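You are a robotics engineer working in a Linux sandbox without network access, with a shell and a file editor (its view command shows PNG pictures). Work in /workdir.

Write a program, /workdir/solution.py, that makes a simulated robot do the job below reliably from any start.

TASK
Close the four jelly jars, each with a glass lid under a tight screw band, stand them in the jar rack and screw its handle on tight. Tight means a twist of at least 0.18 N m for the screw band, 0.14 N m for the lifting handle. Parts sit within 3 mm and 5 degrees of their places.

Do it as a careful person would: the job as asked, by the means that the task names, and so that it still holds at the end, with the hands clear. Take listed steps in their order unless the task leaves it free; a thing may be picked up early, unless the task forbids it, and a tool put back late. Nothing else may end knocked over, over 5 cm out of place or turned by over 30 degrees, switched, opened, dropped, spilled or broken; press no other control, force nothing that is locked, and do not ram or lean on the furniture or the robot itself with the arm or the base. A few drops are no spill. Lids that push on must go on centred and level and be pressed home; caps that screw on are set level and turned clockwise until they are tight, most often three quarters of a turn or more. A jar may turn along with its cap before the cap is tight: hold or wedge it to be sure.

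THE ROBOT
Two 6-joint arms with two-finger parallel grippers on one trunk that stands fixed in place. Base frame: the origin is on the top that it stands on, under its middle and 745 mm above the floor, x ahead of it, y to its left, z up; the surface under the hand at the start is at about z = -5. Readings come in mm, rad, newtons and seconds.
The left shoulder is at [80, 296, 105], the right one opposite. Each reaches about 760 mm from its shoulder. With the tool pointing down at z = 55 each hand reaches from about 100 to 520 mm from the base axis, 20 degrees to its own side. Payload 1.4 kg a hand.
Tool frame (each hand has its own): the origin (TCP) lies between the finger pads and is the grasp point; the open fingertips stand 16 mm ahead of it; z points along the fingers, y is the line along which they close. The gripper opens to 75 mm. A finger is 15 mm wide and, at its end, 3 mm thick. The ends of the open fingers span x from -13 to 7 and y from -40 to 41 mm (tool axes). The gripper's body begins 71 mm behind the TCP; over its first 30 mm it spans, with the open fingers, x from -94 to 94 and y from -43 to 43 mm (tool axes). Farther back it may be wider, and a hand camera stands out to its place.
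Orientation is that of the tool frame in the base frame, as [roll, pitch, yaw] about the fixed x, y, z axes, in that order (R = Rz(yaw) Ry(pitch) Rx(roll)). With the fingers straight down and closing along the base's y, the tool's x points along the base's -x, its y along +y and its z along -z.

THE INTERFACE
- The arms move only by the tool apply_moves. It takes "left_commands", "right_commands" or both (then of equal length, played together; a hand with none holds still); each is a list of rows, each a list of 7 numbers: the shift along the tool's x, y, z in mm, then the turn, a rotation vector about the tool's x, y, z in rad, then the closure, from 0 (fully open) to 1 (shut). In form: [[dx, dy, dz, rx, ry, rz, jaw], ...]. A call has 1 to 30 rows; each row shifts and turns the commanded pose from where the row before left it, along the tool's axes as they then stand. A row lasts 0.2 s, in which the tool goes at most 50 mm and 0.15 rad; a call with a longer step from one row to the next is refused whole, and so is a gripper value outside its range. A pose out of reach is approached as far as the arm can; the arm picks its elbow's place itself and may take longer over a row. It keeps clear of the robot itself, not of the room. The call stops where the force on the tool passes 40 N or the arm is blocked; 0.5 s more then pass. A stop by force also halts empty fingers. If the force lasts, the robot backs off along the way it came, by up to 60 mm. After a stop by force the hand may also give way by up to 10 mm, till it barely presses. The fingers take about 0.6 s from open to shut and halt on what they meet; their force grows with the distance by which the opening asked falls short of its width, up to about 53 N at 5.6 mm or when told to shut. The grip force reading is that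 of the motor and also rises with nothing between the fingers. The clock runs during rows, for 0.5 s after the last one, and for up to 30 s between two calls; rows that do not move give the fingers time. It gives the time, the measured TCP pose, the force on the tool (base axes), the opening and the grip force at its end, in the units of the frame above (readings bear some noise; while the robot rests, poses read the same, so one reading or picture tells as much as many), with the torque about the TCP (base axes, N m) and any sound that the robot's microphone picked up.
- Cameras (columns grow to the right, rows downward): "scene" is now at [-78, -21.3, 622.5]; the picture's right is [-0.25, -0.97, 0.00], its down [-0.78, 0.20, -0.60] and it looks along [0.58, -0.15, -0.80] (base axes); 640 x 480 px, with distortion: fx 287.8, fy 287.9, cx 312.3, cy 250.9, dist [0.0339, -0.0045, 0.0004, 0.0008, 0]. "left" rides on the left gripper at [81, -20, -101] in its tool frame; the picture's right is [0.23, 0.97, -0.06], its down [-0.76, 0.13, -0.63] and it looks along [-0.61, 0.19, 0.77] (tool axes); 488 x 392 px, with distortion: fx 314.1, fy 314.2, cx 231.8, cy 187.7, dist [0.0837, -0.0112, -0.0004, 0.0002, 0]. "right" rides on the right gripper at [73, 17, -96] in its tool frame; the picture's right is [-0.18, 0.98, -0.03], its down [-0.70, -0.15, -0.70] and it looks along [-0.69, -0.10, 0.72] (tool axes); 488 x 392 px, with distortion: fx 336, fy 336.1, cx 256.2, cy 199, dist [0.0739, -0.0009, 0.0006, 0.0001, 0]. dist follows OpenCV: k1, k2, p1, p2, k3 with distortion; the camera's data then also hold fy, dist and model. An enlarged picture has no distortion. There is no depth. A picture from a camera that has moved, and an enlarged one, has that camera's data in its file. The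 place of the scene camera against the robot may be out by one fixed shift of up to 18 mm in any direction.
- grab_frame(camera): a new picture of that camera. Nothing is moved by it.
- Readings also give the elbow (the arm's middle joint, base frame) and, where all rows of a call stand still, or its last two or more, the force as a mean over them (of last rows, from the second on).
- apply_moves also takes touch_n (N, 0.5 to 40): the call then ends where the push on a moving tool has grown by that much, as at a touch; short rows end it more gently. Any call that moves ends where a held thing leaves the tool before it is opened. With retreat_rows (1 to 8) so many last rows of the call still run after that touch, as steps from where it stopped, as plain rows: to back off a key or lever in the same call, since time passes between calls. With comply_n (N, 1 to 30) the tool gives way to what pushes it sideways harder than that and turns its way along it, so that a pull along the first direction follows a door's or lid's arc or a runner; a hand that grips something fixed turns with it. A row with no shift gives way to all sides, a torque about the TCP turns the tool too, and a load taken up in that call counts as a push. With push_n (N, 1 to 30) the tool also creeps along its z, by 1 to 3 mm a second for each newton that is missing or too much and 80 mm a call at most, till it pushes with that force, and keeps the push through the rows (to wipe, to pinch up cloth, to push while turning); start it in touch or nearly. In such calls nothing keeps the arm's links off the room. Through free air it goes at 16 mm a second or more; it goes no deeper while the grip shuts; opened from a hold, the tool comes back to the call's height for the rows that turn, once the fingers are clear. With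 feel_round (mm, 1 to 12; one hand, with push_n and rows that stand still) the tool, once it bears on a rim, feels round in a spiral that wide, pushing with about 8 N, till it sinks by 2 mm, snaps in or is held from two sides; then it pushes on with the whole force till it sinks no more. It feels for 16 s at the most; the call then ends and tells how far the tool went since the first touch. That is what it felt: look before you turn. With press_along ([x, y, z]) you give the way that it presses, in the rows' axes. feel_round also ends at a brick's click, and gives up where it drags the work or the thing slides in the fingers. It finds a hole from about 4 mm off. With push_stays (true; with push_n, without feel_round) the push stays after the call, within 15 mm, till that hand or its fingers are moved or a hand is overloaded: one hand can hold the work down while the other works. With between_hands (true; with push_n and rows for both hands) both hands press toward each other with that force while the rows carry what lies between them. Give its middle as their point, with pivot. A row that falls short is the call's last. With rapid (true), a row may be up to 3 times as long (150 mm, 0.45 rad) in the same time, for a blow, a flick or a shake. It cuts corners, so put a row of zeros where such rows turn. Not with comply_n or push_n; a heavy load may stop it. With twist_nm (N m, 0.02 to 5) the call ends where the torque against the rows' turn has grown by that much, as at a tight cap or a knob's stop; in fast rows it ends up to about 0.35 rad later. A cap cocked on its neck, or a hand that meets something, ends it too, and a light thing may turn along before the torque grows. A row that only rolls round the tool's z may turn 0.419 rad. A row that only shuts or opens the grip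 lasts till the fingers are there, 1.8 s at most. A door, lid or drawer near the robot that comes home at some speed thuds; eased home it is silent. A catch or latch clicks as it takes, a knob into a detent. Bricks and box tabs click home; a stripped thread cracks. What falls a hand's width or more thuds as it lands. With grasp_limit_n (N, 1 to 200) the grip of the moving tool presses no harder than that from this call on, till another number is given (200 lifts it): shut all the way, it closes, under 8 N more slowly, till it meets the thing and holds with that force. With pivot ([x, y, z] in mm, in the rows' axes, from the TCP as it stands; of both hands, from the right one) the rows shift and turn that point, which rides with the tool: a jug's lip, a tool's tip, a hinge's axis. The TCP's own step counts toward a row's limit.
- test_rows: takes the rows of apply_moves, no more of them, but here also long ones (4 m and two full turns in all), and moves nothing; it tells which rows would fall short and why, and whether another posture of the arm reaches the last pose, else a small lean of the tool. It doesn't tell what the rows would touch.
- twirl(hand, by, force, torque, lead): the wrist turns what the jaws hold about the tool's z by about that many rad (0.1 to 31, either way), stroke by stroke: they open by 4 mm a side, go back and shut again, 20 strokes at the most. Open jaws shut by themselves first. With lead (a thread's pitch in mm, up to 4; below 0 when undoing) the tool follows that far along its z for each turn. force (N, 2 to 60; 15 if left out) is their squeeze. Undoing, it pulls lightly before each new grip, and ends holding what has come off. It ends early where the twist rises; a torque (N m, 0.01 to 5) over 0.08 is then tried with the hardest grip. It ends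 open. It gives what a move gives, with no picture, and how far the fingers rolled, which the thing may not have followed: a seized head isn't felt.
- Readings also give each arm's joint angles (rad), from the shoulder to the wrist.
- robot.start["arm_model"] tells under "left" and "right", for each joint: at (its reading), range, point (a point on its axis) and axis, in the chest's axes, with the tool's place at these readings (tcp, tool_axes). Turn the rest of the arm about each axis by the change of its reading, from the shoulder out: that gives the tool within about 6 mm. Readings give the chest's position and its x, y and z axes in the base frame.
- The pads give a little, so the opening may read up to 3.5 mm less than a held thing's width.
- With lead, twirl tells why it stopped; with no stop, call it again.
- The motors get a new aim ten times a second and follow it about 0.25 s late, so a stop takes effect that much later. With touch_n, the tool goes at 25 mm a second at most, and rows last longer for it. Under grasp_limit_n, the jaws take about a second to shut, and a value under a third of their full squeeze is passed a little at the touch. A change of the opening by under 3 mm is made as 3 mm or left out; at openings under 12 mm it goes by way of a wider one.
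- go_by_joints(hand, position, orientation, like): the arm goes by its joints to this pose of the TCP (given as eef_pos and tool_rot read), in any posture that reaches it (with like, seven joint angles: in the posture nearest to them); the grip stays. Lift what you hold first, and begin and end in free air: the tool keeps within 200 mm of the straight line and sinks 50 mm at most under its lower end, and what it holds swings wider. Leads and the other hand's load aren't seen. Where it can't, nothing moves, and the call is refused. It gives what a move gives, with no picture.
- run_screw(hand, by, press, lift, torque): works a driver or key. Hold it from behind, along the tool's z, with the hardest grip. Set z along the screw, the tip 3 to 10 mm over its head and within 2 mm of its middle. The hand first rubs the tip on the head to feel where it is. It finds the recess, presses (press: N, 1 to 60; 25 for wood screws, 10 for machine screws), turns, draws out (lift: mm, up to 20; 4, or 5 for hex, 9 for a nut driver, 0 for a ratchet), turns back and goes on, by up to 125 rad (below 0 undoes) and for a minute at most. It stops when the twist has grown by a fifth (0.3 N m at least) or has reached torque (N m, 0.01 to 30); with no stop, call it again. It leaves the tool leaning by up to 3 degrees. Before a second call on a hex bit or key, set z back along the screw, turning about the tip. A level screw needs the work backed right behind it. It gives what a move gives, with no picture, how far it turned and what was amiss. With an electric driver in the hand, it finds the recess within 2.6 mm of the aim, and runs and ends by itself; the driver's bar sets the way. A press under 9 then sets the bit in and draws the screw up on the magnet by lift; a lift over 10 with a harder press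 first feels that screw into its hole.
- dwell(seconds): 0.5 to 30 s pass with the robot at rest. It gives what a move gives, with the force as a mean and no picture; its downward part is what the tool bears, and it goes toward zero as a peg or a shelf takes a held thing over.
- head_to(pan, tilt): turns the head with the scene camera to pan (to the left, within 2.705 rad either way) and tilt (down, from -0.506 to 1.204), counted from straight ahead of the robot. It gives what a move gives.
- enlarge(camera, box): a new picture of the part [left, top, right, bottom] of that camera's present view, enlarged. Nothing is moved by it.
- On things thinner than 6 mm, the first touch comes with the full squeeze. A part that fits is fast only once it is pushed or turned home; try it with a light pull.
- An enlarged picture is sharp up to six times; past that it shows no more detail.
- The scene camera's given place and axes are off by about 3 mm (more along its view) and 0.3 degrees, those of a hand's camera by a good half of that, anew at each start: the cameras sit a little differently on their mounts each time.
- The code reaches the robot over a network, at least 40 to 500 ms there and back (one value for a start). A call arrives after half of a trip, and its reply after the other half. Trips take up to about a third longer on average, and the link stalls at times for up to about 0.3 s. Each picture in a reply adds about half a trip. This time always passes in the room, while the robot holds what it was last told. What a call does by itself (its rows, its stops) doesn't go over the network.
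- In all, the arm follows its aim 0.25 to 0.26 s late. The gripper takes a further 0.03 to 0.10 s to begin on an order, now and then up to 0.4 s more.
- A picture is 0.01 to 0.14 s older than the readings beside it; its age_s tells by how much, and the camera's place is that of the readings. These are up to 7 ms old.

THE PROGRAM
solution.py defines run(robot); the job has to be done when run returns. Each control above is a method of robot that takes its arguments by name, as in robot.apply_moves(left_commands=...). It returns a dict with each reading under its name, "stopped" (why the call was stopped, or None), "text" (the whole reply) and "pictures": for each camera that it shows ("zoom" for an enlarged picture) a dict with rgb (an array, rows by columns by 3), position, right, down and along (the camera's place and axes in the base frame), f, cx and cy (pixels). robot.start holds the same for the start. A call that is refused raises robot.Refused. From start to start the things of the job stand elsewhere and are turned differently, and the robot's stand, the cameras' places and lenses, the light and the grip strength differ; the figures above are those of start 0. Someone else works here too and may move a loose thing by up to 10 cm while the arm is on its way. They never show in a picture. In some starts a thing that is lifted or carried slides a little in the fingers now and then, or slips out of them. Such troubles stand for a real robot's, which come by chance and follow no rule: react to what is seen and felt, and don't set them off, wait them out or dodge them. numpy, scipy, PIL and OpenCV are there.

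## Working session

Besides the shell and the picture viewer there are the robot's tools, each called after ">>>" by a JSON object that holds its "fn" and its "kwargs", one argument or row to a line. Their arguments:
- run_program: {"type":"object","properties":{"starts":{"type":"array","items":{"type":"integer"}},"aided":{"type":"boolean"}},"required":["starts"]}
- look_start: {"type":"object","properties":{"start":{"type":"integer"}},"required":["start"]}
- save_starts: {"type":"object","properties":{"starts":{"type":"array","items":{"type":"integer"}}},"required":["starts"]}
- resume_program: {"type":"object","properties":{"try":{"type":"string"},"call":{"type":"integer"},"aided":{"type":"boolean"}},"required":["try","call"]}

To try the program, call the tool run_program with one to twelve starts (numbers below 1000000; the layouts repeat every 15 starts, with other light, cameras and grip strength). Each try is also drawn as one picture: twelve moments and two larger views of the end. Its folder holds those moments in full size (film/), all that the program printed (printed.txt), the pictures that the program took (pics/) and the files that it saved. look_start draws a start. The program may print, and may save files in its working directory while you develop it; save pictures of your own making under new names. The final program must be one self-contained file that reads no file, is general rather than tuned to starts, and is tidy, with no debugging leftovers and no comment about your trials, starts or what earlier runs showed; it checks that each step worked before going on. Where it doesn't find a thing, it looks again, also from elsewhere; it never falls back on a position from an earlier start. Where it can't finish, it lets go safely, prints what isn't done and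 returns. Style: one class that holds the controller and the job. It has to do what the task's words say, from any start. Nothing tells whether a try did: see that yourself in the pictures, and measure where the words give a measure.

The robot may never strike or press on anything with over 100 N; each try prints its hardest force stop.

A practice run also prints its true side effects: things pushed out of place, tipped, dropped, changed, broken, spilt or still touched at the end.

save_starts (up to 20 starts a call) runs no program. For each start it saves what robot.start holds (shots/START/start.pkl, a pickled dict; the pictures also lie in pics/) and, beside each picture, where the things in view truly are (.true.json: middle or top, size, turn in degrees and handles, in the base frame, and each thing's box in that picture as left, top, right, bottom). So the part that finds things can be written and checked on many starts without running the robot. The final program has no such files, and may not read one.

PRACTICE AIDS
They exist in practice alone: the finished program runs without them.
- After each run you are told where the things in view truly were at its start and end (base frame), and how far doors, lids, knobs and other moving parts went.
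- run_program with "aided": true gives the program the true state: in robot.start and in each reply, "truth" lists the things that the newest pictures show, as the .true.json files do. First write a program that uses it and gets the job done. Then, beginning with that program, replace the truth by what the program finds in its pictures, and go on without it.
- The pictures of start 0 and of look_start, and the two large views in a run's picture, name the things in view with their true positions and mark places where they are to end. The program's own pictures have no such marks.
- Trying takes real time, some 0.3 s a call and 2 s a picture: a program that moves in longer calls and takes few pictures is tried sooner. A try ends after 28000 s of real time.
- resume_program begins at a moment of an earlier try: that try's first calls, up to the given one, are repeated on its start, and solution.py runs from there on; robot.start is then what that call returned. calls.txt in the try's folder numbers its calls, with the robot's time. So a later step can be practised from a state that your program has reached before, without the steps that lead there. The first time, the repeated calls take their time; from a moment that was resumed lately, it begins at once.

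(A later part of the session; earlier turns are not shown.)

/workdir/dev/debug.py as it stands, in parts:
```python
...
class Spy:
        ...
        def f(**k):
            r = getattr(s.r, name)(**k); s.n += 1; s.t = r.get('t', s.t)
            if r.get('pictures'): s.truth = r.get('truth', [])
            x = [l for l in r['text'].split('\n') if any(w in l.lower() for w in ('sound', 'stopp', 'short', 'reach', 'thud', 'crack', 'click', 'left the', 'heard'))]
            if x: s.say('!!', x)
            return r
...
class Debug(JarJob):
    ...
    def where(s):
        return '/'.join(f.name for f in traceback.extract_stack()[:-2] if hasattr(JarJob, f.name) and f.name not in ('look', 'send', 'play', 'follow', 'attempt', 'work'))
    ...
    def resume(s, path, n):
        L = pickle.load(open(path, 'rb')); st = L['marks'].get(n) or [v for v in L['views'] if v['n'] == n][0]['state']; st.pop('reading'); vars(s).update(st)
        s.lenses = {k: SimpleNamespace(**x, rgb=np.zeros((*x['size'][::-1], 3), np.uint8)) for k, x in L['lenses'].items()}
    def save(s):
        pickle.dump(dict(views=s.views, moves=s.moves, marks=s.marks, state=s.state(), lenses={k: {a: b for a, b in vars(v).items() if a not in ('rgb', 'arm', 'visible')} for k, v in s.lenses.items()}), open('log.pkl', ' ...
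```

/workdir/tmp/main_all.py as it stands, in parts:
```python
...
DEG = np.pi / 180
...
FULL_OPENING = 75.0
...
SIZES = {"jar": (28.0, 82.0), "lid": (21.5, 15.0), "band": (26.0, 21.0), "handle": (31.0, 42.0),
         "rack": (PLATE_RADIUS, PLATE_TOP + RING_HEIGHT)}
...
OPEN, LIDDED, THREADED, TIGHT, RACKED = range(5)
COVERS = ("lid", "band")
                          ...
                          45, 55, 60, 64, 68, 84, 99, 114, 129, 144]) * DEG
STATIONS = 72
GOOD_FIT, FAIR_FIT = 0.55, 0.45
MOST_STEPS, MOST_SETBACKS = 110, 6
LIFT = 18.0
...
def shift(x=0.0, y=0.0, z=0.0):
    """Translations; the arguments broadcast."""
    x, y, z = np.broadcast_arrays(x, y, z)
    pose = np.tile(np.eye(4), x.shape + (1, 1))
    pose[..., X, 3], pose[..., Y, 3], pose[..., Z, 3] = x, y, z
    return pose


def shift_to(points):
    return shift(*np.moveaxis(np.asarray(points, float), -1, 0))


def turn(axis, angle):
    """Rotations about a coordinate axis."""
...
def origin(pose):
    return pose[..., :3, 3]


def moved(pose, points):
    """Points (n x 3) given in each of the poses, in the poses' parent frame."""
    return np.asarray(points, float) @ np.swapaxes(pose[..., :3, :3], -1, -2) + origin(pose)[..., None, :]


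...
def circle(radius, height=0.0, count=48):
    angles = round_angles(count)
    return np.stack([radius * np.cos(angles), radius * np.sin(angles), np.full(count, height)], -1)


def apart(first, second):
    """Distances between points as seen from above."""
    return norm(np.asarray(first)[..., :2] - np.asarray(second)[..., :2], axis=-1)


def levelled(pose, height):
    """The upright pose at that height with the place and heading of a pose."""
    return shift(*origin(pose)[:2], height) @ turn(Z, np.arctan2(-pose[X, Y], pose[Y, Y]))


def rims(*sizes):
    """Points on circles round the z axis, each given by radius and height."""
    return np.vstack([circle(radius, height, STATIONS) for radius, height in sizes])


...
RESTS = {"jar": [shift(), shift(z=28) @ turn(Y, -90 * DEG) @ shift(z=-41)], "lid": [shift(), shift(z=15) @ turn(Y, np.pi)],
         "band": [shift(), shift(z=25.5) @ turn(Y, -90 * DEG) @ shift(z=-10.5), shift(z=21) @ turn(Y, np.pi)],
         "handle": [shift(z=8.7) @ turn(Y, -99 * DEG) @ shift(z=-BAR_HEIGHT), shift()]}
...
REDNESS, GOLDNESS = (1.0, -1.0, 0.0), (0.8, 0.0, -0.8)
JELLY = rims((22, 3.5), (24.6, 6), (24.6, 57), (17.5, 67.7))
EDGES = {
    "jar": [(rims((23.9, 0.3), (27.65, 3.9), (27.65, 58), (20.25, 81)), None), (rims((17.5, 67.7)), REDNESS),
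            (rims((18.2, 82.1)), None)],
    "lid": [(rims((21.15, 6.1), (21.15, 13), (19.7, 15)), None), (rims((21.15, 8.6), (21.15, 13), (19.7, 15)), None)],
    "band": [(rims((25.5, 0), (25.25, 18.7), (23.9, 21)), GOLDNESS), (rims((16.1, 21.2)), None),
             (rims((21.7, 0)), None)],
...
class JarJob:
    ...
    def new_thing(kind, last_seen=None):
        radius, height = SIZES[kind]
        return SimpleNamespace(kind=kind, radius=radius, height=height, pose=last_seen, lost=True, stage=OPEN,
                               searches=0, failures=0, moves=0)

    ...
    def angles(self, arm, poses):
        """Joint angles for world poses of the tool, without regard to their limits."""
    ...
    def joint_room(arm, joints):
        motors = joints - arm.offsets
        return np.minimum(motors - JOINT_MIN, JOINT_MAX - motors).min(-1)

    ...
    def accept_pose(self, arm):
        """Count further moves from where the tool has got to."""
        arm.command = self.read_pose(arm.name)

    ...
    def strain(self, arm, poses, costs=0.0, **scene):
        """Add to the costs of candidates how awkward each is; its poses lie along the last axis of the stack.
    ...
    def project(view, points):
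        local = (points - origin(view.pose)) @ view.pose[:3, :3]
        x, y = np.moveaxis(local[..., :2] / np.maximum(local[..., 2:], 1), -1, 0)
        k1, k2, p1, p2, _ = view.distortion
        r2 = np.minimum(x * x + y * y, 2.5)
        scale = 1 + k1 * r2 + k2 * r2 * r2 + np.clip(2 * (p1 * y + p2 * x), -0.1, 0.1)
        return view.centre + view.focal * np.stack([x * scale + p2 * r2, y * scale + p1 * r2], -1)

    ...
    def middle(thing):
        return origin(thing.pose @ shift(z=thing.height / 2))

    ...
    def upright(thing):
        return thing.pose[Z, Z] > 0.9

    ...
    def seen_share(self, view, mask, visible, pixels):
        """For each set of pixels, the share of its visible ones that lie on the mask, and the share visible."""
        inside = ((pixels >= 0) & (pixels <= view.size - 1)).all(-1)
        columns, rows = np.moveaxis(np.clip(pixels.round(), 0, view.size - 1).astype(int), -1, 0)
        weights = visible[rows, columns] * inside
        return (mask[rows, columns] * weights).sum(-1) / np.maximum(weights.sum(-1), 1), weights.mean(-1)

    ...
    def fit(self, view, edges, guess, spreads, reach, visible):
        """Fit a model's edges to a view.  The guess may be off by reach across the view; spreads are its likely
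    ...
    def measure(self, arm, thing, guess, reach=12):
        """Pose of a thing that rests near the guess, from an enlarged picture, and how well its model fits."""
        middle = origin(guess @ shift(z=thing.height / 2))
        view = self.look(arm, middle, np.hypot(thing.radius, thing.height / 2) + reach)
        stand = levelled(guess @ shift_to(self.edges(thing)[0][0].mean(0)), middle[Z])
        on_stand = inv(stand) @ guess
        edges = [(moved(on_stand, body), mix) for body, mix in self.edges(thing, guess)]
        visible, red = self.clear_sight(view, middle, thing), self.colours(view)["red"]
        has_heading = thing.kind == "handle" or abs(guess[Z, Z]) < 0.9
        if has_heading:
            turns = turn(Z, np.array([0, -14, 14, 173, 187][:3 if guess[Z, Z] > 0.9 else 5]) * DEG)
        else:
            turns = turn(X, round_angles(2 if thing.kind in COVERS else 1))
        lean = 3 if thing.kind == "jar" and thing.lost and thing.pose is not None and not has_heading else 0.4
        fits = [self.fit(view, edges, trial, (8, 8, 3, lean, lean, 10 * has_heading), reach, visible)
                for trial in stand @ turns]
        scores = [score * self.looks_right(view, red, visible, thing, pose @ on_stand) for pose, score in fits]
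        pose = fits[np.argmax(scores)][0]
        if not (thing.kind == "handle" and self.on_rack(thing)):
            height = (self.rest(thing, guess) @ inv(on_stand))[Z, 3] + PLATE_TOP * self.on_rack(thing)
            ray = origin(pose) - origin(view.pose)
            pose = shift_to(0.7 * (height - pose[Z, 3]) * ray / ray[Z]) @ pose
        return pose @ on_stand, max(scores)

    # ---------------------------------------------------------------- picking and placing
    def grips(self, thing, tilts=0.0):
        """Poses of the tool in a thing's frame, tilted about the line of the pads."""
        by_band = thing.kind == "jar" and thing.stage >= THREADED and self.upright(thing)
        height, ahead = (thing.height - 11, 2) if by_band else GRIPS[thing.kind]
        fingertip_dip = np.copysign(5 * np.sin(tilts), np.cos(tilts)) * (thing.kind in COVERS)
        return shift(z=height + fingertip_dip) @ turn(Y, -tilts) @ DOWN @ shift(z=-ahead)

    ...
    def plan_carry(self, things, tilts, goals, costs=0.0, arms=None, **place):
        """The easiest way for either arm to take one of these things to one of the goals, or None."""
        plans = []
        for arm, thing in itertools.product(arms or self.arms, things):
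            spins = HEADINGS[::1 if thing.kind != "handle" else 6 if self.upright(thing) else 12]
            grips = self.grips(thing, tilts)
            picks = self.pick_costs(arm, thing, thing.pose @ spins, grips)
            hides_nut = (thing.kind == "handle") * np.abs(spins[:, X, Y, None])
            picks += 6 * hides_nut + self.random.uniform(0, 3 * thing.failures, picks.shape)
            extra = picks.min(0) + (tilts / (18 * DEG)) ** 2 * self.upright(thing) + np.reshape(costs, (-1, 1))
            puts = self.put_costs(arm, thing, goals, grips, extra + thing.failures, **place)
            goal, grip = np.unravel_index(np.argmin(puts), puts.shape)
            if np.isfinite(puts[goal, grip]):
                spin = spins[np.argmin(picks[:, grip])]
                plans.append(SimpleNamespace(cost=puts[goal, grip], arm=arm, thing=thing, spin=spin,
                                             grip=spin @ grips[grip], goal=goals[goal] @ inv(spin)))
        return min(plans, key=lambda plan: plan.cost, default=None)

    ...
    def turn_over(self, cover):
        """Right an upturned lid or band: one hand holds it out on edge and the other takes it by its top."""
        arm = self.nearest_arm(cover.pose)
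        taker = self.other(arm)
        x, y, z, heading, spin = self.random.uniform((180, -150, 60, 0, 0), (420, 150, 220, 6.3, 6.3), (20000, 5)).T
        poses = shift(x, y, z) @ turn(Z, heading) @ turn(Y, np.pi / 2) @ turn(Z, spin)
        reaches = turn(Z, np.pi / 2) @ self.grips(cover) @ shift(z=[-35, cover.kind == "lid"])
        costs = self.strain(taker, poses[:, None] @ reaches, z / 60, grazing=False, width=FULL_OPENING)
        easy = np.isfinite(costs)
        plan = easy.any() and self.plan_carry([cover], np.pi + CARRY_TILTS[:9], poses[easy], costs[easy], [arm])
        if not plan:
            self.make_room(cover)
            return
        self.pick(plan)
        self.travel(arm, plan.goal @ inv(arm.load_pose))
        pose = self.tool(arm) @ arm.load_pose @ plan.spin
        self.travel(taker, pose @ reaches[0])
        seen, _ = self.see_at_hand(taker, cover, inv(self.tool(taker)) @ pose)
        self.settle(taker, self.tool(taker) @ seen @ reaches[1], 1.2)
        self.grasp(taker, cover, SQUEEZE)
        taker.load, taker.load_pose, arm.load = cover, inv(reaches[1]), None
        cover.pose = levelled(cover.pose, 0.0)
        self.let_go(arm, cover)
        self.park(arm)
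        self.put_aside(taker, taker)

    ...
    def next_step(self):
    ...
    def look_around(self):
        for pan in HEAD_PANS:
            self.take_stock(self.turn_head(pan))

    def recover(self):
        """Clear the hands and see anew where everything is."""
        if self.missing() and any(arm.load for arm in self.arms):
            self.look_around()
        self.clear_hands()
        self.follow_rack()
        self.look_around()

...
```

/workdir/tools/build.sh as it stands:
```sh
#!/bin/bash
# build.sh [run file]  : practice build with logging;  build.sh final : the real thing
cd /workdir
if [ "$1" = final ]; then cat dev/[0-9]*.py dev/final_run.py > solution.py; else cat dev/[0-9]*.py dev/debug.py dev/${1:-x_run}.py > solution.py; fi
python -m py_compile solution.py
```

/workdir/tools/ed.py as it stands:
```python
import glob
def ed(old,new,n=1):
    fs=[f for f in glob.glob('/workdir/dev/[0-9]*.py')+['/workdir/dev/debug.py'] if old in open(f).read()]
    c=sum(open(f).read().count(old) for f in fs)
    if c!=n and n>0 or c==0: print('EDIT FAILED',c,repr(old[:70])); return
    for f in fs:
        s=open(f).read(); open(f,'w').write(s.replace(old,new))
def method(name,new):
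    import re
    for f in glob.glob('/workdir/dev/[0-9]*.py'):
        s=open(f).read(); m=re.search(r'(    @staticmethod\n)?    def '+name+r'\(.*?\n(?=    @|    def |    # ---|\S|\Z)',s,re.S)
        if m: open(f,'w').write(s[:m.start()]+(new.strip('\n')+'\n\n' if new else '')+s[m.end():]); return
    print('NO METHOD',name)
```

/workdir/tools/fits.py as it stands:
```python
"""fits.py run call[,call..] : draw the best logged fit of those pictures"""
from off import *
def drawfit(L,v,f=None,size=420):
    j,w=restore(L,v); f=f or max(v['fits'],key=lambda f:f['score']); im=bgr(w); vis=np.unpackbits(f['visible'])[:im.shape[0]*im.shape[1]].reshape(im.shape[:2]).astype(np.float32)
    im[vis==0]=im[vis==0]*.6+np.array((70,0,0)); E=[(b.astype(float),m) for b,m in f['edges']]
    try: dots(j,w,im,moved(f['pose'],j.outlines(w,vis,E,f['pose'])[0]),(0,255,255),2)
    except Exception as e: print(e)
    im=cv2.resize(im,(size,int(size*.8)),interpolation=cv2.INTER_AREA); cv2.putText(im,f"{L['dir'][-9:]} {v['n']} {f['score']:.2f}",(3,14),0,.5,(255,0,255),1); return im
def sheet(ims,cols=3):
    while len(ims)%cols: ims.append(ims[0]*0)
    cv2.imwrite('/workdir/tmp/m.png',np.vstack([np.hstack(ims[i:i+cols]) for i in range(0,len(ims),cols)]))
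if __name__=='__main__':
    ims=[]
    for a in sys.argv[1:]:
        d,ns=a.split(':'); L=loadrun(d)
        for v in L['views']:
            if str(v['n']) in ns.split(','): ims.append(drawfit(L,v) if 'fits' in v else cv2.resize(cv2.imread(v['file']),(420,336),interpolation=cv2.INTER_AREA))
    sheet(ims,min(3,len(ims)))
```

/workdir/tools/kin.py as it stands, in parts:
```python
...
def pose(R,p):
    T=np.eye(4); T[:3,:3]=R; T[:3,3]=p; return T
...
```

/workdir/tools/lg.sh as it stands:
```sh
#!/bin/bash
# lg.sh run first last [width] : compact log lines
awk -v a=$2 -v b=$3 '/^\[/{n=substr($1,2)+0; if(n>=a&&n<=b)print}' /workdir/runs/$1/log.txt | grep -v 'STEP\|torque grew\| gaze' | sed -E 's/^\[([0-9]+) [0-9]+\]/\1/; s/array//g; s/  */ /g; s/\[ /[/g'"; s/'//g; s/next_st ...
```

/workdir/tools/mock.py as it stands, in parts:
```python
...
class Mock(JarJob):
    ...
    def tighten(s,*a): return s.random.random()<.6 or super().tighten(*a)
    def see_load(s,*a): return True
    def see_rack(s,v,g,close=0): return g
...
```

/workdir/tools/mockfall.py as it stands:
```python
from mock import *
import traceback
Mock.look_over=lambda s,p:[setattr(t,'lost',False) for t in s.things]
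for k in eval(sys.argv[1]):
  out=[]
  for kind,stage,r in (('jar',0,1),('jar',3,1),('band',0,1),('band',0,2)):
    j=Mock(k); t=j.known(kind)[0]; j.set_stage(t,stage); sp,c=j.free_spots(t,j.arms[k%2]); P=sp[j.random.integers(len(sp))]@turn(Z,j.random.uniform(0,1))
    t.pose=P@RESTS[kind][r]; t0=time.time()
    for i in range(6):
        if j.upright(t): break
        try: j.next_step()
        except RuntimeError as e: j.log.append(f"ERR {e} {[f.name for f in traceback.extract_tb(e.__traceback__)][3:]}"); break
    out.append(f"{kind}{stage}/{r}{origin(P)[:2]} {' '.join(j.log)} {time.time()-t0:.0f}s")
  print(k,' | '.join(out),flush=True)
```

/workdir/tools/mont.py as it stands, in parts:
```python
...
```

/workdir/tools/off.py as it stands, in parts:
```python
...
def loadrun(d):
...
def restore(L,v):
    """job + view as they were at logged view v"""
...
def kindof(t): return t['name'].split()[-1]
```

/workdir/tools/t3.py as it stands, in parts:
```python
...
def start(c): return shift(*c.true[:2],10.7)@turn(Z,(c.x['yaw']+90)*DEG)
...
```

View /workdir/tmp/m.png

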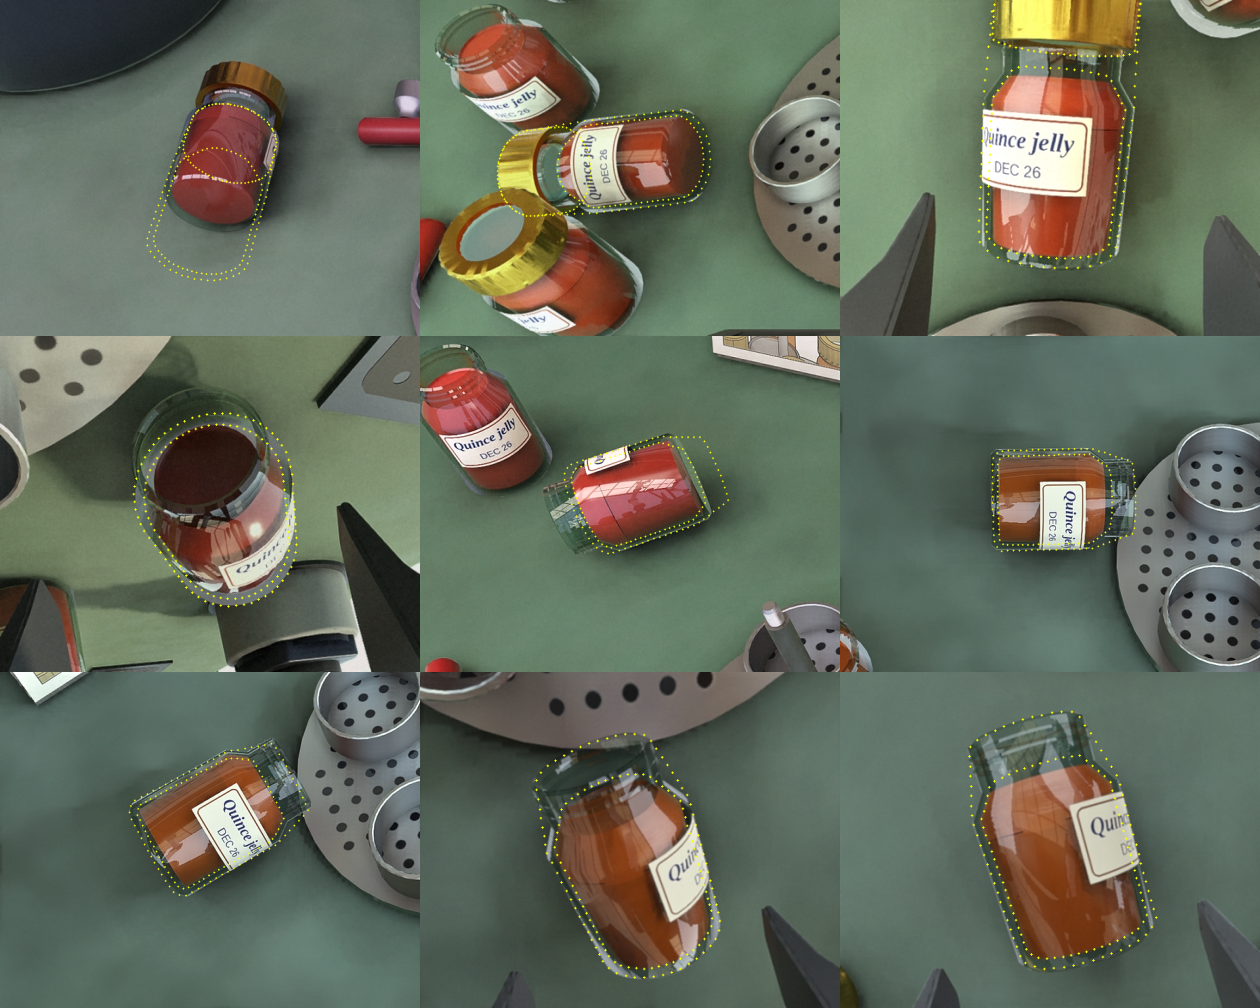

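```bash
cd /workdir/tools; cat > ../tmp/fc.py <<'E'
import sys; sys.path.insert(0,'/workdir/tools')
from fits import *
import off
C=[]
for d,ns in (('035_start92',(204,225)),('035_start93',(233,289)),('035_start88',(338,)),('035_start86',(397,)),('035_start94',(217,234,250))):
    L=loadrun(d)
    for v in L['views']:
        if v['n'] not in ns: continue
        t=[t for t in v['truth'] if kindof(t)=='jar' and 80<t['tilt']<100][0]
        j,w=restore(L,v); j.look=lambda *a:w
        th=j.new_thing('jar',shift())
        j.things=[x for x in j.things if x.pose is None or apart(j.middle(x),t['centre'])>60]
        g=shift(*v['point'][:2])@turn(Z,(t['yaw']-90)*DEG)@RESTS['jar'][1]
        p,sc=j.measure(w.arm,th,g); C.append((j,w,p))
def score(E):
    S=[]
    for j,w,p in C:
        st=levelled(p@shift(z=36),28); S.append(j.fit(w,[(moved(inv(st)@p,b),m) for b,m in E],st,(8,8,.3,.2,.2,5),3,w.visible)[1])
    return np.array(S)
def model(x): return [(rims((x[5],.3),(x[6],3.9),(x[6],x[7]),(x[8],x[9])),None),(rims((x[1],x[2]),(x[0],x[2]+2),(x[0],x[3]),(x[4],67.7)),REDNESS)]
x=np.array([24,22.5,5,57,17.5, 23.9,27.65,58,20.25,68]); best=score(model(x)).mean(); print(best)
for step in (1,.5):
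    for i in range(10):
        for s in (step,-step):
            y=x.copy(); y[i]+=s*(.5 if i in(0,6) else 1); sc=score(model(y)).mean()
            if sc>best: x,best=y,sc; break
    print(x,best,score(model(x)),flush=True)
for r in (20,20.6,21.2): print(r,score(model(x)+[(rims((r,69),(r,81.5)),None)]))
E
python ../tmp/fc.py
```

```text
0.598656278229449
[24.5  22.5   5.   57.   17.5  22.9  27.65 58.   21.25 68.  ] 0.6129893083209458 [0.66 0.6  0.66 0.67 0.51 0.69 0.62 0.53 0.56]
[24.5  22.    5.   57.   17.5  22.9  27.65 58.   21.25 68.  ] 0.6168473330123039 [0.65 0.6  0.66 0.67 0.51 0.71 0.6  0.58 0.56]
20 [0.54 0.54 0.61 0.62 0.56 0.6  0.67 0.55 0.5 ]
20.6 [0.53 0.51 0.61 0.58 0.55 0.63 0.64 0.57 0.56]
21.2 [0.51 0.44 0.62 0.57 0.57 0.62 0.64 0.56 0.5 ]
```

```bash
cd /workdir/tools; cat > ../tmp/fd.py <<'E'
import sys; sys.path.insert(0,'/workdir/tools')
from fits import *
J=rims((22,5),(24.5,7),(24.5,57),(17.5,67.7)); G=rims((22.9,.3),(27.65,3.9),(27.65,58),(21.25,68)); N=rims((20.2,69),(20.2,81.5)); M=rims((18.2,82.1))
for d,ns in (('035_start92',(122,162,204,225)),('035_start93',(143,193,233,289)),('035_start88',(330,338,)),('035_start86',(397,405)),('035_start94',(217,225,234,250)),('034_start87',(102,114))):
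    L=loadrun(d)
    for v in L['views']:
        if v['n'] not in ns: continue
        t=[t for t in v['truth'] if kindof(t)=='jar' and 80<t['tilt']<100][0]
        j,w=restore(L,v); j.look=lambda *a:w
        g=shift(*v['point'][:2])@turn(Z,(t['yaw']-90)*DEG)@RESTS['jar'][1]
        st=levelled(g@shift(z=36),28); o=[]
        st0=max([j.fit(w,[(moved(inv(st)@g,J),REDNESS)],st@turn(Z,a*DEG),(8,8,3,.4,.4,10),20,w.visible) for a in (0,180)],key=lambda f:f[1])[0]
        for E in ([(J,REDNESS)],[(J,None)],[(G,None),(J,REDNESS)],[(G,None),(J,REDNESS),(N,None)],[(J,REDNESS),(N,None)]):
            S=[j.fit(w,[(moved(inv(st)@g,b),m) for b,m in E],shift_to(origin(st0)-origin(st)+(3,3,0))@st@turn(Z,a*DEG),(8,8,3,.4,.4,10),12,w.visible)[1] for a in (3,183)]
            o.append('%.2f/%.2f'%tuple(S))
        print(d[-2:],v['n'],v['name'][0],*o,flush=True)
E
python ../tmp/fd.py
```

```text
92 122 s 0.69/0.58 0.78/0.79 0.69/0.62 0.64/0.49 0.50/0.44
92 162 l 0.61/0.61 0.72/0.76 0.62/0.57 0.65/0.43 0.63/0.46
92 204 l 0.64/0.53 0.72/0.65 0.67/0.51 0.62/0.39 0.61/0.34
92 225 l 0.62/0.57 0.65/0.71 0.59/0.49 0.57/0.36 0.60/0.35
93 143 s 0.49/0.69 0.69/0.83 0.57/0.74 0.44/0.69 0.38/0.65
93 193 l 0.50/0.74 0.75/0.82 0.55/0.76 0.40/0.63 0.42/0.63
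93 233 r 0.53/0.79 0.74/0.79 0.58/0.67 0.43/0.61 0.35/0.65
93 289 r 0.56/0.73 0.74/0.87 0.48/0.64 0.45/0.61 0.45/0.73
88 330 s 0.72/0.78 0.86/0.86 0.67/0.78 0.50/0.69 0.32/0.74
88 338 r 0.42/0.50 0.74/0.71 0.53/0.47 0.44/0.53 0.41/0.58
86 397 s 0.65/0.57 0.69/0.57 0.70/0.46 0.61/0.44 0.65/0.37
86 405 r 0.47/0.42 0.65/0.70 0.65/0.42 0.58/0.43 0.59/0.39
94 217 s 0.36/0.46 0.68/0.65 0.59/0.53 0.67/0.50 0.56/0.36
94 225 s 0.44/0.47 0.71/0.68 0.62/0.51 0.65/0.40 0.61/0.28
94 234 r 0.65/0.50 0.61/0.60 0.56/0.49 0.53/0.35 0.46/0.29
94 250 r 0.58/0.51 0.68/0.74 0.57/0.53 0.64/0.38 0.62/0.36
87 102 s 0.58/0.46 0.78/0.58 0.61/0.53 0.60/0.40 0.62/0.40
87 114 s 0.61/0.53 0.83/0.64 0.56/0.56 0.59/0.37 0.62/0.36
```

```bash
cd /workdir/tools; python - <<'E'
from ed import *
method('edges','''
    @staticmethod
    def edges(thing, pose=None):
        """A thing's model.  That of a jar includes what is on it, and differs at a lying pose."""
        if thing.kind != "jar":
            return EDGES[thing.kind]
        lying = pose is not None and pose[Z, Z] < 0.9
        if thing.stage == OPEN:
            return EDGES["lying jar" if lying else "jar"]
        top = "lid" if thing.stage == LIDDED else "band"
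        parts = [(body + (0, 0, thing.height - SIZES[top][1]), mix) for body, mix in EDGES[top][:2]]
        if lying:
            return EDGES["lying jar"][:2] + parts[:1]
        return [(np.vstack([EDGES["jar"][0][0], parts[0][0]]), None), *parts]
''')
ed('''JELLY = rims((22, 3.5), (24.6, 6), (24.6, 57), (17.5, 67.7))
''','')
ed('''    "lid": [(rims((21.15, 6.1)''','''    "lying jar": [(rims((22.9, 0.3), (27.65, 3.9), (27.65, 58), (21.25, 68)), None),
                  (rims((22, 5), (24.5, 7), (24.5, 57), (17.5, 67.7)), REDNESS), (rims((20.2, 69), (20.2, 81.5)), None)],
    "lid": [(rims((21.15, 6.1)''')
ed('''        return pose @ on_stand, max(scores)
''','''        return pose @ on_stand, max(scores) / (1 - LABEL_SHARE * (thing.kind == "jar" and has_heading))
''')
ed('''STATIONS = 72
''','''STATIONS = 72
LABEL_SHARE = 0.12
''')
E
sed -i "s/    def see_load(s,\*a): return True/    def see_load(s,*a): return True\n    def see_at_hand(s,arm,t,g): return g,1/" mock.py
sed -i "s/('band',0,1),('band',0,2))/('band',0,1),('band',0,2),('lid',0,1))/; s/(('jar',0,1),('jar',3,1)/(('jar',3*(k%2),1)/" mockfall.py
export OMP_NUM_THREADS=1 OPENBLAS_NUM_THREADS=1; (python mockfall.py 'range(0,5)' > ../tmp/o1 2>&1 & python mockfall.py 'range(5,10)' > ../tmp/o2 2>&1; wait); cat ../tmp/o1 ../tmp/o2
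```

```text
0 jar0/1[200. 580.] Lj>51:6 5s | band0/1[230. 490.] Lb>60:10 5s | band0/2[230. 490.] Lb>150:10 3s | lid0/1[230. 490.] Ll>150:9 3s
1 jar3/1[ 380. -470.] Rj>45:2 1s | band0/1[ 350. -290.] Rb>45:4 2s | band0/2[ 350. -290.] Rb>150:5 2s | lid0/1[ 350. -320.] Rl>150:4 2s
2 jar0/1[230. 430.] Lj>129:16 Lj>60:3 3s | band0/1[230. 130.] Rb>99:10 Lb>45:3 4s | band0/2[230. 130.] Lb>150:5 3s | lid0/1[230. 190.] Ll>150:5 3s
3 jar3/1[ 200. -590.] Rj>55:2 1s | band0/1[ 230. -620.] Rb>45:2 1s | band0/2[ 230. -620.] Rb>150:4 2s | lid0/1[ 230. -590.] Rl>150:4 2s
4 jar0/1[410. 220.] Lj>45:5 2s | band0/1[410. 250.] Lb>45:11 3s | band0/2[410. 250.] ERR no hand gets at a band ['make_room'] 0s | lid0/1[410. 250.] Ll>150:6 2s
5 jar3/1[ 170. -590.] Rj>84:9 Rj>60:2 2s | band0/1[ 170. -530.] Rb>60:7 2s | band0/2[ 170. -530.] Rb>150:5 5s | lid0/1[ 170. -560.] Rl>150:5 3s
6 jar0/1[140. 550.] Lj>84:14 Lj>45:8 3s | band0/1[140. 610.] Lb>55:10 5s | band0/2[140. 610.] Lb>155:6 4s | lid0/1[200. 190.] Ll>150:5 2s
7 jar3/1[ 260. -230.] Rj>51:7 2s | band0/1[ 260. -290.] Rb>55:9 3s | band0/2[ 260. -290.] Rb>150:5 2s | lid0/1[ 320. -380.] Rl>150:7 2s
8 jar0/1[ 50. 100.] Lj>114:12 Lj>64:4 3s | band0/1[-70. 160.] Rb>45:11 2s | band0/2[-70. 160.] Lb>170:6 18s | lid0/1[ 80. 100.] Ll>170:11 10s
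9 jar3/1[ 200. -530.] Rj>51:5 2s | band0/1[230. -50.] Rb>99:15 Rb>45:5 4s | band0/2[230. -50.] Rb>150:6 3s | lid0/1[ 290. -530.] Rl>150:5 2s
```

```bash
cd /workdir/tools; python - <<'E'
from ed import *
ed('''            extra = picks.min(0) + (tilts / (18 * DEG)) ** 2 * self.upright(thing) + np.reshape(costs, (-1, 1))
''','''            slants = np.arcsin(np.sin(tilts)) * (abs(thing.pose[Z, Z]) > 0.9)
            extra = picks.min(0) + (slants / (18 * DEG)) ** 2 + np.reshape(costs, (-1, 1))
''')
ed('''        costs = self.strain(taker, poses[:, None] @ reaches, z / 60, grazing=False, width=FULL_OPENING)
''','''        offered = self.joint_room(arm, self.angles(arm, poses @ self.grips(cover, np.pi))) > 0.25
        costs = self.strain(taker, poses[:, None] @ reaches, np.where(offered, z / 60, np.inf), grazing=False)
''')
E
export OMP_NUM_THREADS=1 OPENBLAS_NUM_THREADS=1; sed -i "s/in (('jar',3\*(k%2),1),('band',0,1),/in (/" mockfall.py; sed -i "s/^Mock.look_over/g0=Mock.grasp\ndef gr(s,a,t,*x):\n    g0(s,a,t)\n    if s.other(a).load: s.log.append(f'H{origin(s.tool(a)).round()}{s.tool(a)[:3,2]}')\nMock.grasp=gr\nMock.look_over/" mockfall.py; (python mockfall.py 'range(0,7)' > ../tmp/o1 2>&1 & python mockfall.py 'range(7,15)' > ../tmp/o2 2>&1; wait); cat ../tmp/o1 ../tmp/o2
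cat > ../tmp/fe.py <<'E'
import sys; sys.path.insert(0,'/workdir/tools')
from fits import *
# upright/upturned covers: replay measure on logged close-ups
for d in sys.argv[1:]:
    L=loadrun(d); out=[]; n={}
    for v in L['views']:
        if 'fits' not in v or not v['where'].endswith('measure'): continue
        T=[t for t in v['truth'] if kindof(t) in COVERS and apart(t['centre'],v['point'])<28 and t['centre'][2]<15 and abs(v['point'][2]-SIZES[kindof(t)][1]/2)<(1.4)]
        if not T: continue
        t=T[0]; key=(kindof(t),v['name']=='scene',t['tilt']); n[key]=n.get(key,0)+1
        if n[key]>3: continue
        j,w=restore(L,v); j.look=lambda *a:w; th=j.new_thing(kindof(t)); j.things=[x for x in j.things if x.pose is None or apart(j.middle(x),v['point'])>20]
        R=[]; lr=j.looks_right
        def l(view,red,vis,thing,pose): R.append(float(j.seen_share(view,red,vis,j.project(view,moved(pose,circle(18.5,6 if pose[2,2]<0 else 15))))[0])); return lr(view,red,vis,thing,pose)
        j.looks_right=l
        p,sc=j.measure(w.arm,th,shift(*v['point'][:2]))
        if (p[2,2]<0)!=(t['tilt']>90) or t['tilt']>90 or sc<.75: out.append(f"{v['n']}{v['name'][0]} {kindof(t)} true{t['tilt']} got{p[2,2]:.0f} {sc:.2f} {np.round(R,2)}")
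    print(d,sum(min(x,3) for x in n.values()),out,flush=True)
E
(python ../tmp/fe.py 035_start{85,86,87,88,89,90} > ../tmp/o1 2>&1 & python ../tmp/fe.py 035_start{91,92,93,94,96,98} > ../tmp/o2 2>&1; wait); cat ../tmp/o1 ../tmp/o2
```

```text
0 band0/2[230. 490.] Lb>175:6 H[264. -45. 207.][0.17 0.99 0.  ] 13s | lid0/1[230. 490.] Ll>175:6 H[276. -67. 200.][0.17 0.99 0.  ] 13s
1 band0/2[ 350. -290.] Rb>180:12 H[213.  38. 219.][ 0.11 -0.99  0.  ] 2s | lid0/1[ 350. -320.] Rl>180:12 H[213.  41. 219.][ 0.11 -0.99  0.  ] 2s
2 band0/2[230. 130.] Lb>175:18 H[288. -35. 203.][ 0.06  1.   -0.  ] 1s | lid0/1[230. 190.] Lb>0:3 Ll>175:15 H[285. -61. 202.][ 0.11  0.99 -0.  ] 4s
3 band0/2[ 230. -620.] Rb>180:6 H[244. -12. 217.][-0.12 -0.99 -0.  ] 1s | lid0/1[ 230. -590.] Rl>180:6 H[244.  -9. 217.][-0.12 -0.99 -0.  ] 1s
4 band0/2[410. 250.] Lb>170:8 H[255. -23. 193.][0.02 1.   0.  ] 2s | lid0/1[410. 250.] Ll>170:9 H[234. -65. 193.][ 0.23  0.97 -0.  ] 1s
5 band0/2[ 170. -530.] Rb>180:9 H[314.  26. 166.][ 0. -1. -0.] 5s | lid0/1[ 170. -560.] Rb>0:9 Rl>175:6 H[239.  34. 219.][ 0.04 -1.   -0.  ] 5s
6 band0/2[140. 610.] Lb>175:10 H[206. -52. 206.][ 0.16  0.99 -0.  ] 10s | lid0/1[200. 190.] Ll>175:10 H[205. -55. 206.][0.16 0.99 0.  ] 1s
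7 band0/2[ 260. -290.] Rb>180:6 H[201.  32. 219.][-0.07 -1.    0.  ] 1s | lid0/1[ 320. -380.] Rl>175:16 H[201.  35. 219.][-0.07 -1.   -0.  ] 3s
8 band0/2[-70. 160.] Lb>175:6 H[277. -55. 172.][0.18 0.98 0.  ] 14s | lid0/1[ 80. 100.] Ll>170:9 H[276. -58. 172.][0.18 0.98 0.  ] 6s
9 band0/2[230. -50.] Rb>175:7 H[239.  23. 202.][ 0.03 -1.   -0.  ] 2s | lid0/1[ 290. -530.] Rl>175:6 H[239.  26. 202.][ 0.03 -1.    0.  ] 4s
10 band0/2[200. 130.] Lb>180:9 H[266. -37. 207.][ 0.05  1.   -0.  ] 1s | lid0/1[230. 130.] Ll>180:10 H[266. -41. 207.][ 0.05  1.   -0.  ] 1s
11 band0/2[110.  40.] Lb>170:8 H[243. -10. 192.][ 0.08  1.   -0.  ] 1s | lid0/1[140.  70.] Rj>5:7 ERR no hand gets at a lid ['make_room'] 1s
12 band0/2[260. 370.] Lj>0:1 Lb>175:17 H[274. -51. 180.][ 0.09  1.   -0.  ] 4s | lid0/1[260.  10.] Lb>0:3 Ll>0:4 Ll>180:14 H[238. -62. 220.][ 0.12  0.99 -0.  ] 9s
13 band0/2[ 350. -470.] Rb>180:6 H[222.  23. 194.][ 0.03 -1.   -0.  ] 5s | lid0/1[ 410. -440.] Rb>40:13 ERR no hand gets at a lid ['make_room'] 3s
14 band0/2[110. -50.] Rb>180:19 H[186.  74. 201.][ 0.06 -1.    0.  ] 2s | lid0/1[80. 70.] Ll>170:10 H[202. -86. 213.][0.27 0.96 0.  ] 1s
035_start85 12 []
035_start86 13 ['129s lid true180 got-1 0.85 [0.73 0.65]']
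035_start87 12 []
035_start88 12 []
035_start89 12 []
035_start90 13 ['327s band true180 got-1 0.82 [0.23 0.27]']
035_start91 14 ['403s band true180 got-1 0.86 [0.35 0.29]', '431s band true180 got-1 0.85 [0.33 0.29]']
035_start92 6 []
035_start93 6 []
035_start94 11 []
035_start96 14 ['245s band true180 got-1 0.90 [0.48 0.42]', '255l band true180 got-1 1.00 [1. 1.]', '275l band true180 got-1 1.00 [1. 1.]', '295l band true180 got-1 1.00 [1. 1.]']
035_start98 12 []
```

```bash
cd /workdir/tools; python - <<'E'
from ed import *
ed('''        x, y, z, heading, spin = self.random.uniform((180, -150, 60, 0, 0), (420, 150, 220, 6.3, 6.3), (20000, 5)).T
        poses = shift(x, y, z) @ turn(Z, heading) @ turn(Y, np.pi / 2) @ turn(Z, spin)
''','''        x, y, z = self.random.uniform((170, -120, 80), (380, 120, 270), (8000, 3)).T
        swing, slope, spin = self.random.uniform(-1, 1, (3, len(z))) * [[0.3], [0.4], [np.pi]]
        poses = shift(x, y, z) @ turn(Z, swing - taker.side * np.pi / 2) @ turn(Y, np.pi / 2 + slope) @ turn(Z, spin)
''')
E
export OMP_NUM_THREADS=1 OPENBLAS_NUM_THREADS=1; (python mockfall.py 'range(0,7)' > ../tmp/o1 2>&1 & python mockfall.py 'range(7,15)' > ../tmp/o2 2>&1; wait); cat ../tmp/o1 ../tmp/o2 | sed 's/\]\[[^]]*\]/]/g'; cat ../dev/x_exp.py
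```

```text
0 band0/2[230. 490.] Lb>170:6 H[177.  39. 241.] 3s | lid0/1[230. 490.] Ll>180:6 H[197. -93. 219.] 8s
1 band0/2[ 350. -290.] Rb>175:6 H[195.  79. 211.] 3s | lid0/1[ 350. -320.] Rl>175:6 H[195.  83. 211.] 1s
2 band0/2[230. 130.] Lb>175:6 H[196.  33. 234.] 1s | lid0/1[230. 190.] Ll>170:6 H[196.  30. 234.] 1s
3 band0/2[ 230. -620.] Rb>175:6 H[176. -46. 246.] 1s | lid0/1[ 230. -590.] Rl>175:6 H[177. -43. 246.] 1s
4 band0/2[410. 250.] Lb>170:6 H[189.  -8. 235.] 1s | lid0/1[410. 250.] Ll>170:6 H[174. -87. 248.] 1s
5 band0/2[ 170. -530.] Rb>180:6 H[203.  63. 215.] 2s | lid0/1[ 170. -560.] Rl>180:6 H[202.  66. 216.] 2s
6 band0/2[140. 610.] Lb>175:6 H[197.  29. 224.] 2s | lid0/1[200. 190.] Ll>175:6 H[197.  25. 224.] 1s
7 band0/2[ 260. -290.] Rb>180:6 H[273.  -3. 187.] 3s | lid0/1[ 320. -380.] Rl>150:11 H[216. -41. 243.] 2s
8 band0/2[-70. 160.] Lb>175:6 H[180.  22. 229.] 10s | lid0/1[ 80. 100.] Ll>170:8 H[180.  19. 229.] 6s
9 band0/2[230. -50.] Rb>175:7 H[184.  20. 248.] 2s | lid0/1[ 290. -530.] Rl>180:6 H[199.  92. 202.] 10s
10 band0/2[200. 130.] Lb>170:6 H[196.  96. 229.] 1s | lid0/1[230. 130.] Ll>170:6 H[197.  93. 229.] 1s
11 band0/2[110.  40.] Lb>170:8 H[218.  47. 229.] 2s | lid0/1[140.  70.] Ll>170:6 H[218.  44. 228.] 1s
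12 band0/2[260. 370.] Lb>175:6 H[175.  72. 246.] 1s | lid0/1[260.  10.] Ll>175:6 H[176.  69. 245.] 1s
13 band0/2[ 350. -470.] Rb>175:6 H[174. -10. 242.] 2s | lid0/1[ 410. -440.] Rl>150:11 H[201. -17. 236.] 2s
14 band0/2[110. -50.] Rb>180:6 H[184. 100. 215.] 2s | lid0/1[80. 70.] Ll>170:9 H[176.  45. 231.] 1s
def run(robot):
    j=Debug(robot,('/workdir/runs/027_start57/log.pkl',266)); arm,h=j.arms
    for a in j.arms: j.accept_pose(a)
    h.opening=0; h.width=55
    def show(tag):
        j.look(arm); print(tag,origin(j.tool(arm)),round(j.joints(arm)[5]/DEG),j.ft(arm),j.near(origin(j.tool(arm)),60))
    try:
        axis=j.tool(arm)@arm.load_pose; p=origin(axis@shift(z=65))
        j.set_fingers(h,75); j.stroke(arm,axis,-60*DEG,BAND_PITCH,.1); j.set_fingers(h,0); show('back together')
        r=j.stroke(arm,axis,100*DEG,BAND_PITCH,.05,twist_nm=.25); show(f'again {r}')
        print(inv(axis)@j.tool(h)); print(inv(axis)@j.tool(arm))
    except Exception as e: print(traceback.format_exc())
    finally: j.save()
```

```bash
cd /workdir; grep STEP runs/035_start96/log.txt | tr '\n' ' '; echo; grep STEP runs/035_start86/log.txt | tr '\n' ' '; sed -i "s/st.pop('reading'); vars(s).update(st)/st.pop('reading'); vars(s).update(st); [vars(a).setdefault('hemmed_in', 0) for a in s.arms]/" dev/debug.py
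```

```text
[0 0] STEP [140 213] STEP [192 337] STEP [218 375] STEP [250 416] STEP [270 441] STEP [290 466] STEP [310 491] STEP [330 515] STEP [350 540] STEP 
[0 0] STEP [135 257] STEP [161 305] STEP [193 359] STEP [247 508] STEP [276 567] STEP [329 713] STEP [348 753] STEP [367 788] STEP [401 853] STEP 
```

```bash
cd /workdir; cat > dev/x_exp.py <<'E'
def run(robot):
    d,n=min([('035_start96',250,416),('035_start86',135,257)],key=lambda c:abs(c[2]-robot.start.get('t',0)))[:2] if 't' in robot.start else CASE
    j=Debug(robot,(f'/workdir/runs/{d}/log.pkl',n))
    j.reading=j.robot.dwell(seconds=.5)
    for a in j.arms: j.accept_pose(a)
    try:
        for t in j.things:
            if t.kind in COVERS and min(apart(j.middle(t),p) for p in((417,295),(337,-418)))<35: t.lost=True
        j.look_around(); j.next_step(); j.recover(); print([(t['name'],t['centre'],t['tilt']) for t in j.spy.truth if t['tilt']>5])
    except Exception as e: print(traceback.format_exc())
    finally: j.save()
CASE=('035_start86',135)
E
tools/build.sh x_exp
```

```text
(no output)
```

>>> {"fn": "resume_program", "kwargs": {
  "try": "035_start86",
  "call": 135,
  "aided": true
}}

```text
start 86: the program ran to its end; ended at 352 s after 47 calls; force stops 0; side effects: none; picture: runs/036_start86/film.png
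truly, at the start (base frame, mm): jar rack middle [277.0, -229.0, 63.0], turned -101.0 degrees; quince jelly jar middle [71.0, -105.0, 38.0], turned -102.0 degrees; glass lid middle [453.0, -466.0, 5.0], turned -166.0 degrees; quince jelly jar middle [149.0, -41.0, 38.0], turned 3.0 degrees; quince jelly jar middle [330.0, -51.0, 38.0], turned -33.0 degrees; glass lid middle [264.0, -605.0, 5.0], turned -177.0 degrees; quince jelly jar middle [390.0, 80.0, 38.0], turned 51.0 degrees; glass lid middle [352.0, -415.0, 5.0], turned -57.0 degrees; screw band middle [48.0, -647.0, 8.0], turned -65.0 degrees; screw band middle [148.0, -657.0, 8.0], turned 161.0 degrees; screw band middle [86.0, -529.0, 8.0], turned 20.0 degrees; screw band middle [201.0, -544.0, 8.0], turned -166.0 degrees; lifting handle middle [368.0, 171.0, 8.0], turned -7.0 degrees; leaflet middle [603.0, -146.0, 130.0], turned -85.0 degrees; water bath pot middle [544.0, 261.0, 89.0], turned -93.0 degrees; copper preserving pan middle [504.0, -689.0, 51.0], turned -110.0 degrees
truly, at the end (base frame, mm): jar rack middle [277.0, -229.0, 63.0], turned -101.0 degrees; quince jelly jar middle [71.0, -105.0, 38.0], turned -102.0 degrees; quince jelly jar middle [149.0, -41.0, 38.0], turned 3.0 degrees; quince jelly jar middle [330.0, -51.0, 38.0], turned -33.0 degrees; quince jelly jar middle [390.0, 80.0, 38.0], turned 51.0 degrees; glass lid middle [245.0, 78.0, 5.0], turned -81.0 degrees; lifting handle middle [368.0, 171.0, 8.0], turned -7.0 degrees
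[('lifting handle', [368.0, 171.0, 8.0], 99)]
```

```bash
cd /workdir/tools; ./lg.sh 036_start86 135 190 200 | grep -v "fit ident.*[0-9] $"; n=$(grep "fit turn_over" ../runs/036_start86/log.txt | head -1 | tr -d '[' | cut -d' ' -f1); m=$(grep "fit locate" ../runs/036_start86/log.txt | head -1 | tr -d '[' | cut -d' ' -f1); k=$(grep "fit set_down" ../runs/036_start86/log.txt | head -1 | tr -d '[' | cut -d' ' -f1); python fits.py 036_start86:$m,$n,$k
```

```text
139 fit identify [336.1 -417.3 8.5] d [-0.6 -4. 1. ] [0. 0.1 0. ] 0.80 lid[356, -414, 5]y112t180
139 fit identify [336.7 -417.9 12. ] d [0. 4.6 -4.5] [-0.1 0. 0. ] 0.83 lid[356, -414, 5]y112t180
141 stock True lid[338.9 -420.1 8.9]
147 plan turn_over (right, lid, ([339., -420., 16.]), ([196., -90., 228.]), tilt, 175, cost, 7.8) 0.3s
149 fit locate [342.3 -422.8 7.8] d [-3.4 2.7 -1. ] [-0. 0. 0.] 0.85 lid[356, -414, 5]y112t180
154 grasp right F[-1.4 0.8 0.3] T[-0.01, -0.01, -0.01] w41.4
158 fit turn_over [206.1 -35.3 218.2] d [-0.8 -0.9 -1.2] [0.1 -0.1 0. ] 0.99 lid[208, -76, 227]y176t96
160 grasp left F[-0.6 -0.2 1.4] T[0.09, 0.11, 0.04] w41.3
166 fit set_down [229. 69.8 39.7] d [-0.5 -0.6 -0.2] [0.1 -0. 0. ] 1.00 lid[242, 76, 25]y-81t1
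168 press {} [229.3 69.9 8.7] -> [228.9 71. -2.6] F[1.9 -1.8 3.3] T[-0.01, -0.01, 0.03] w41.3 None
```

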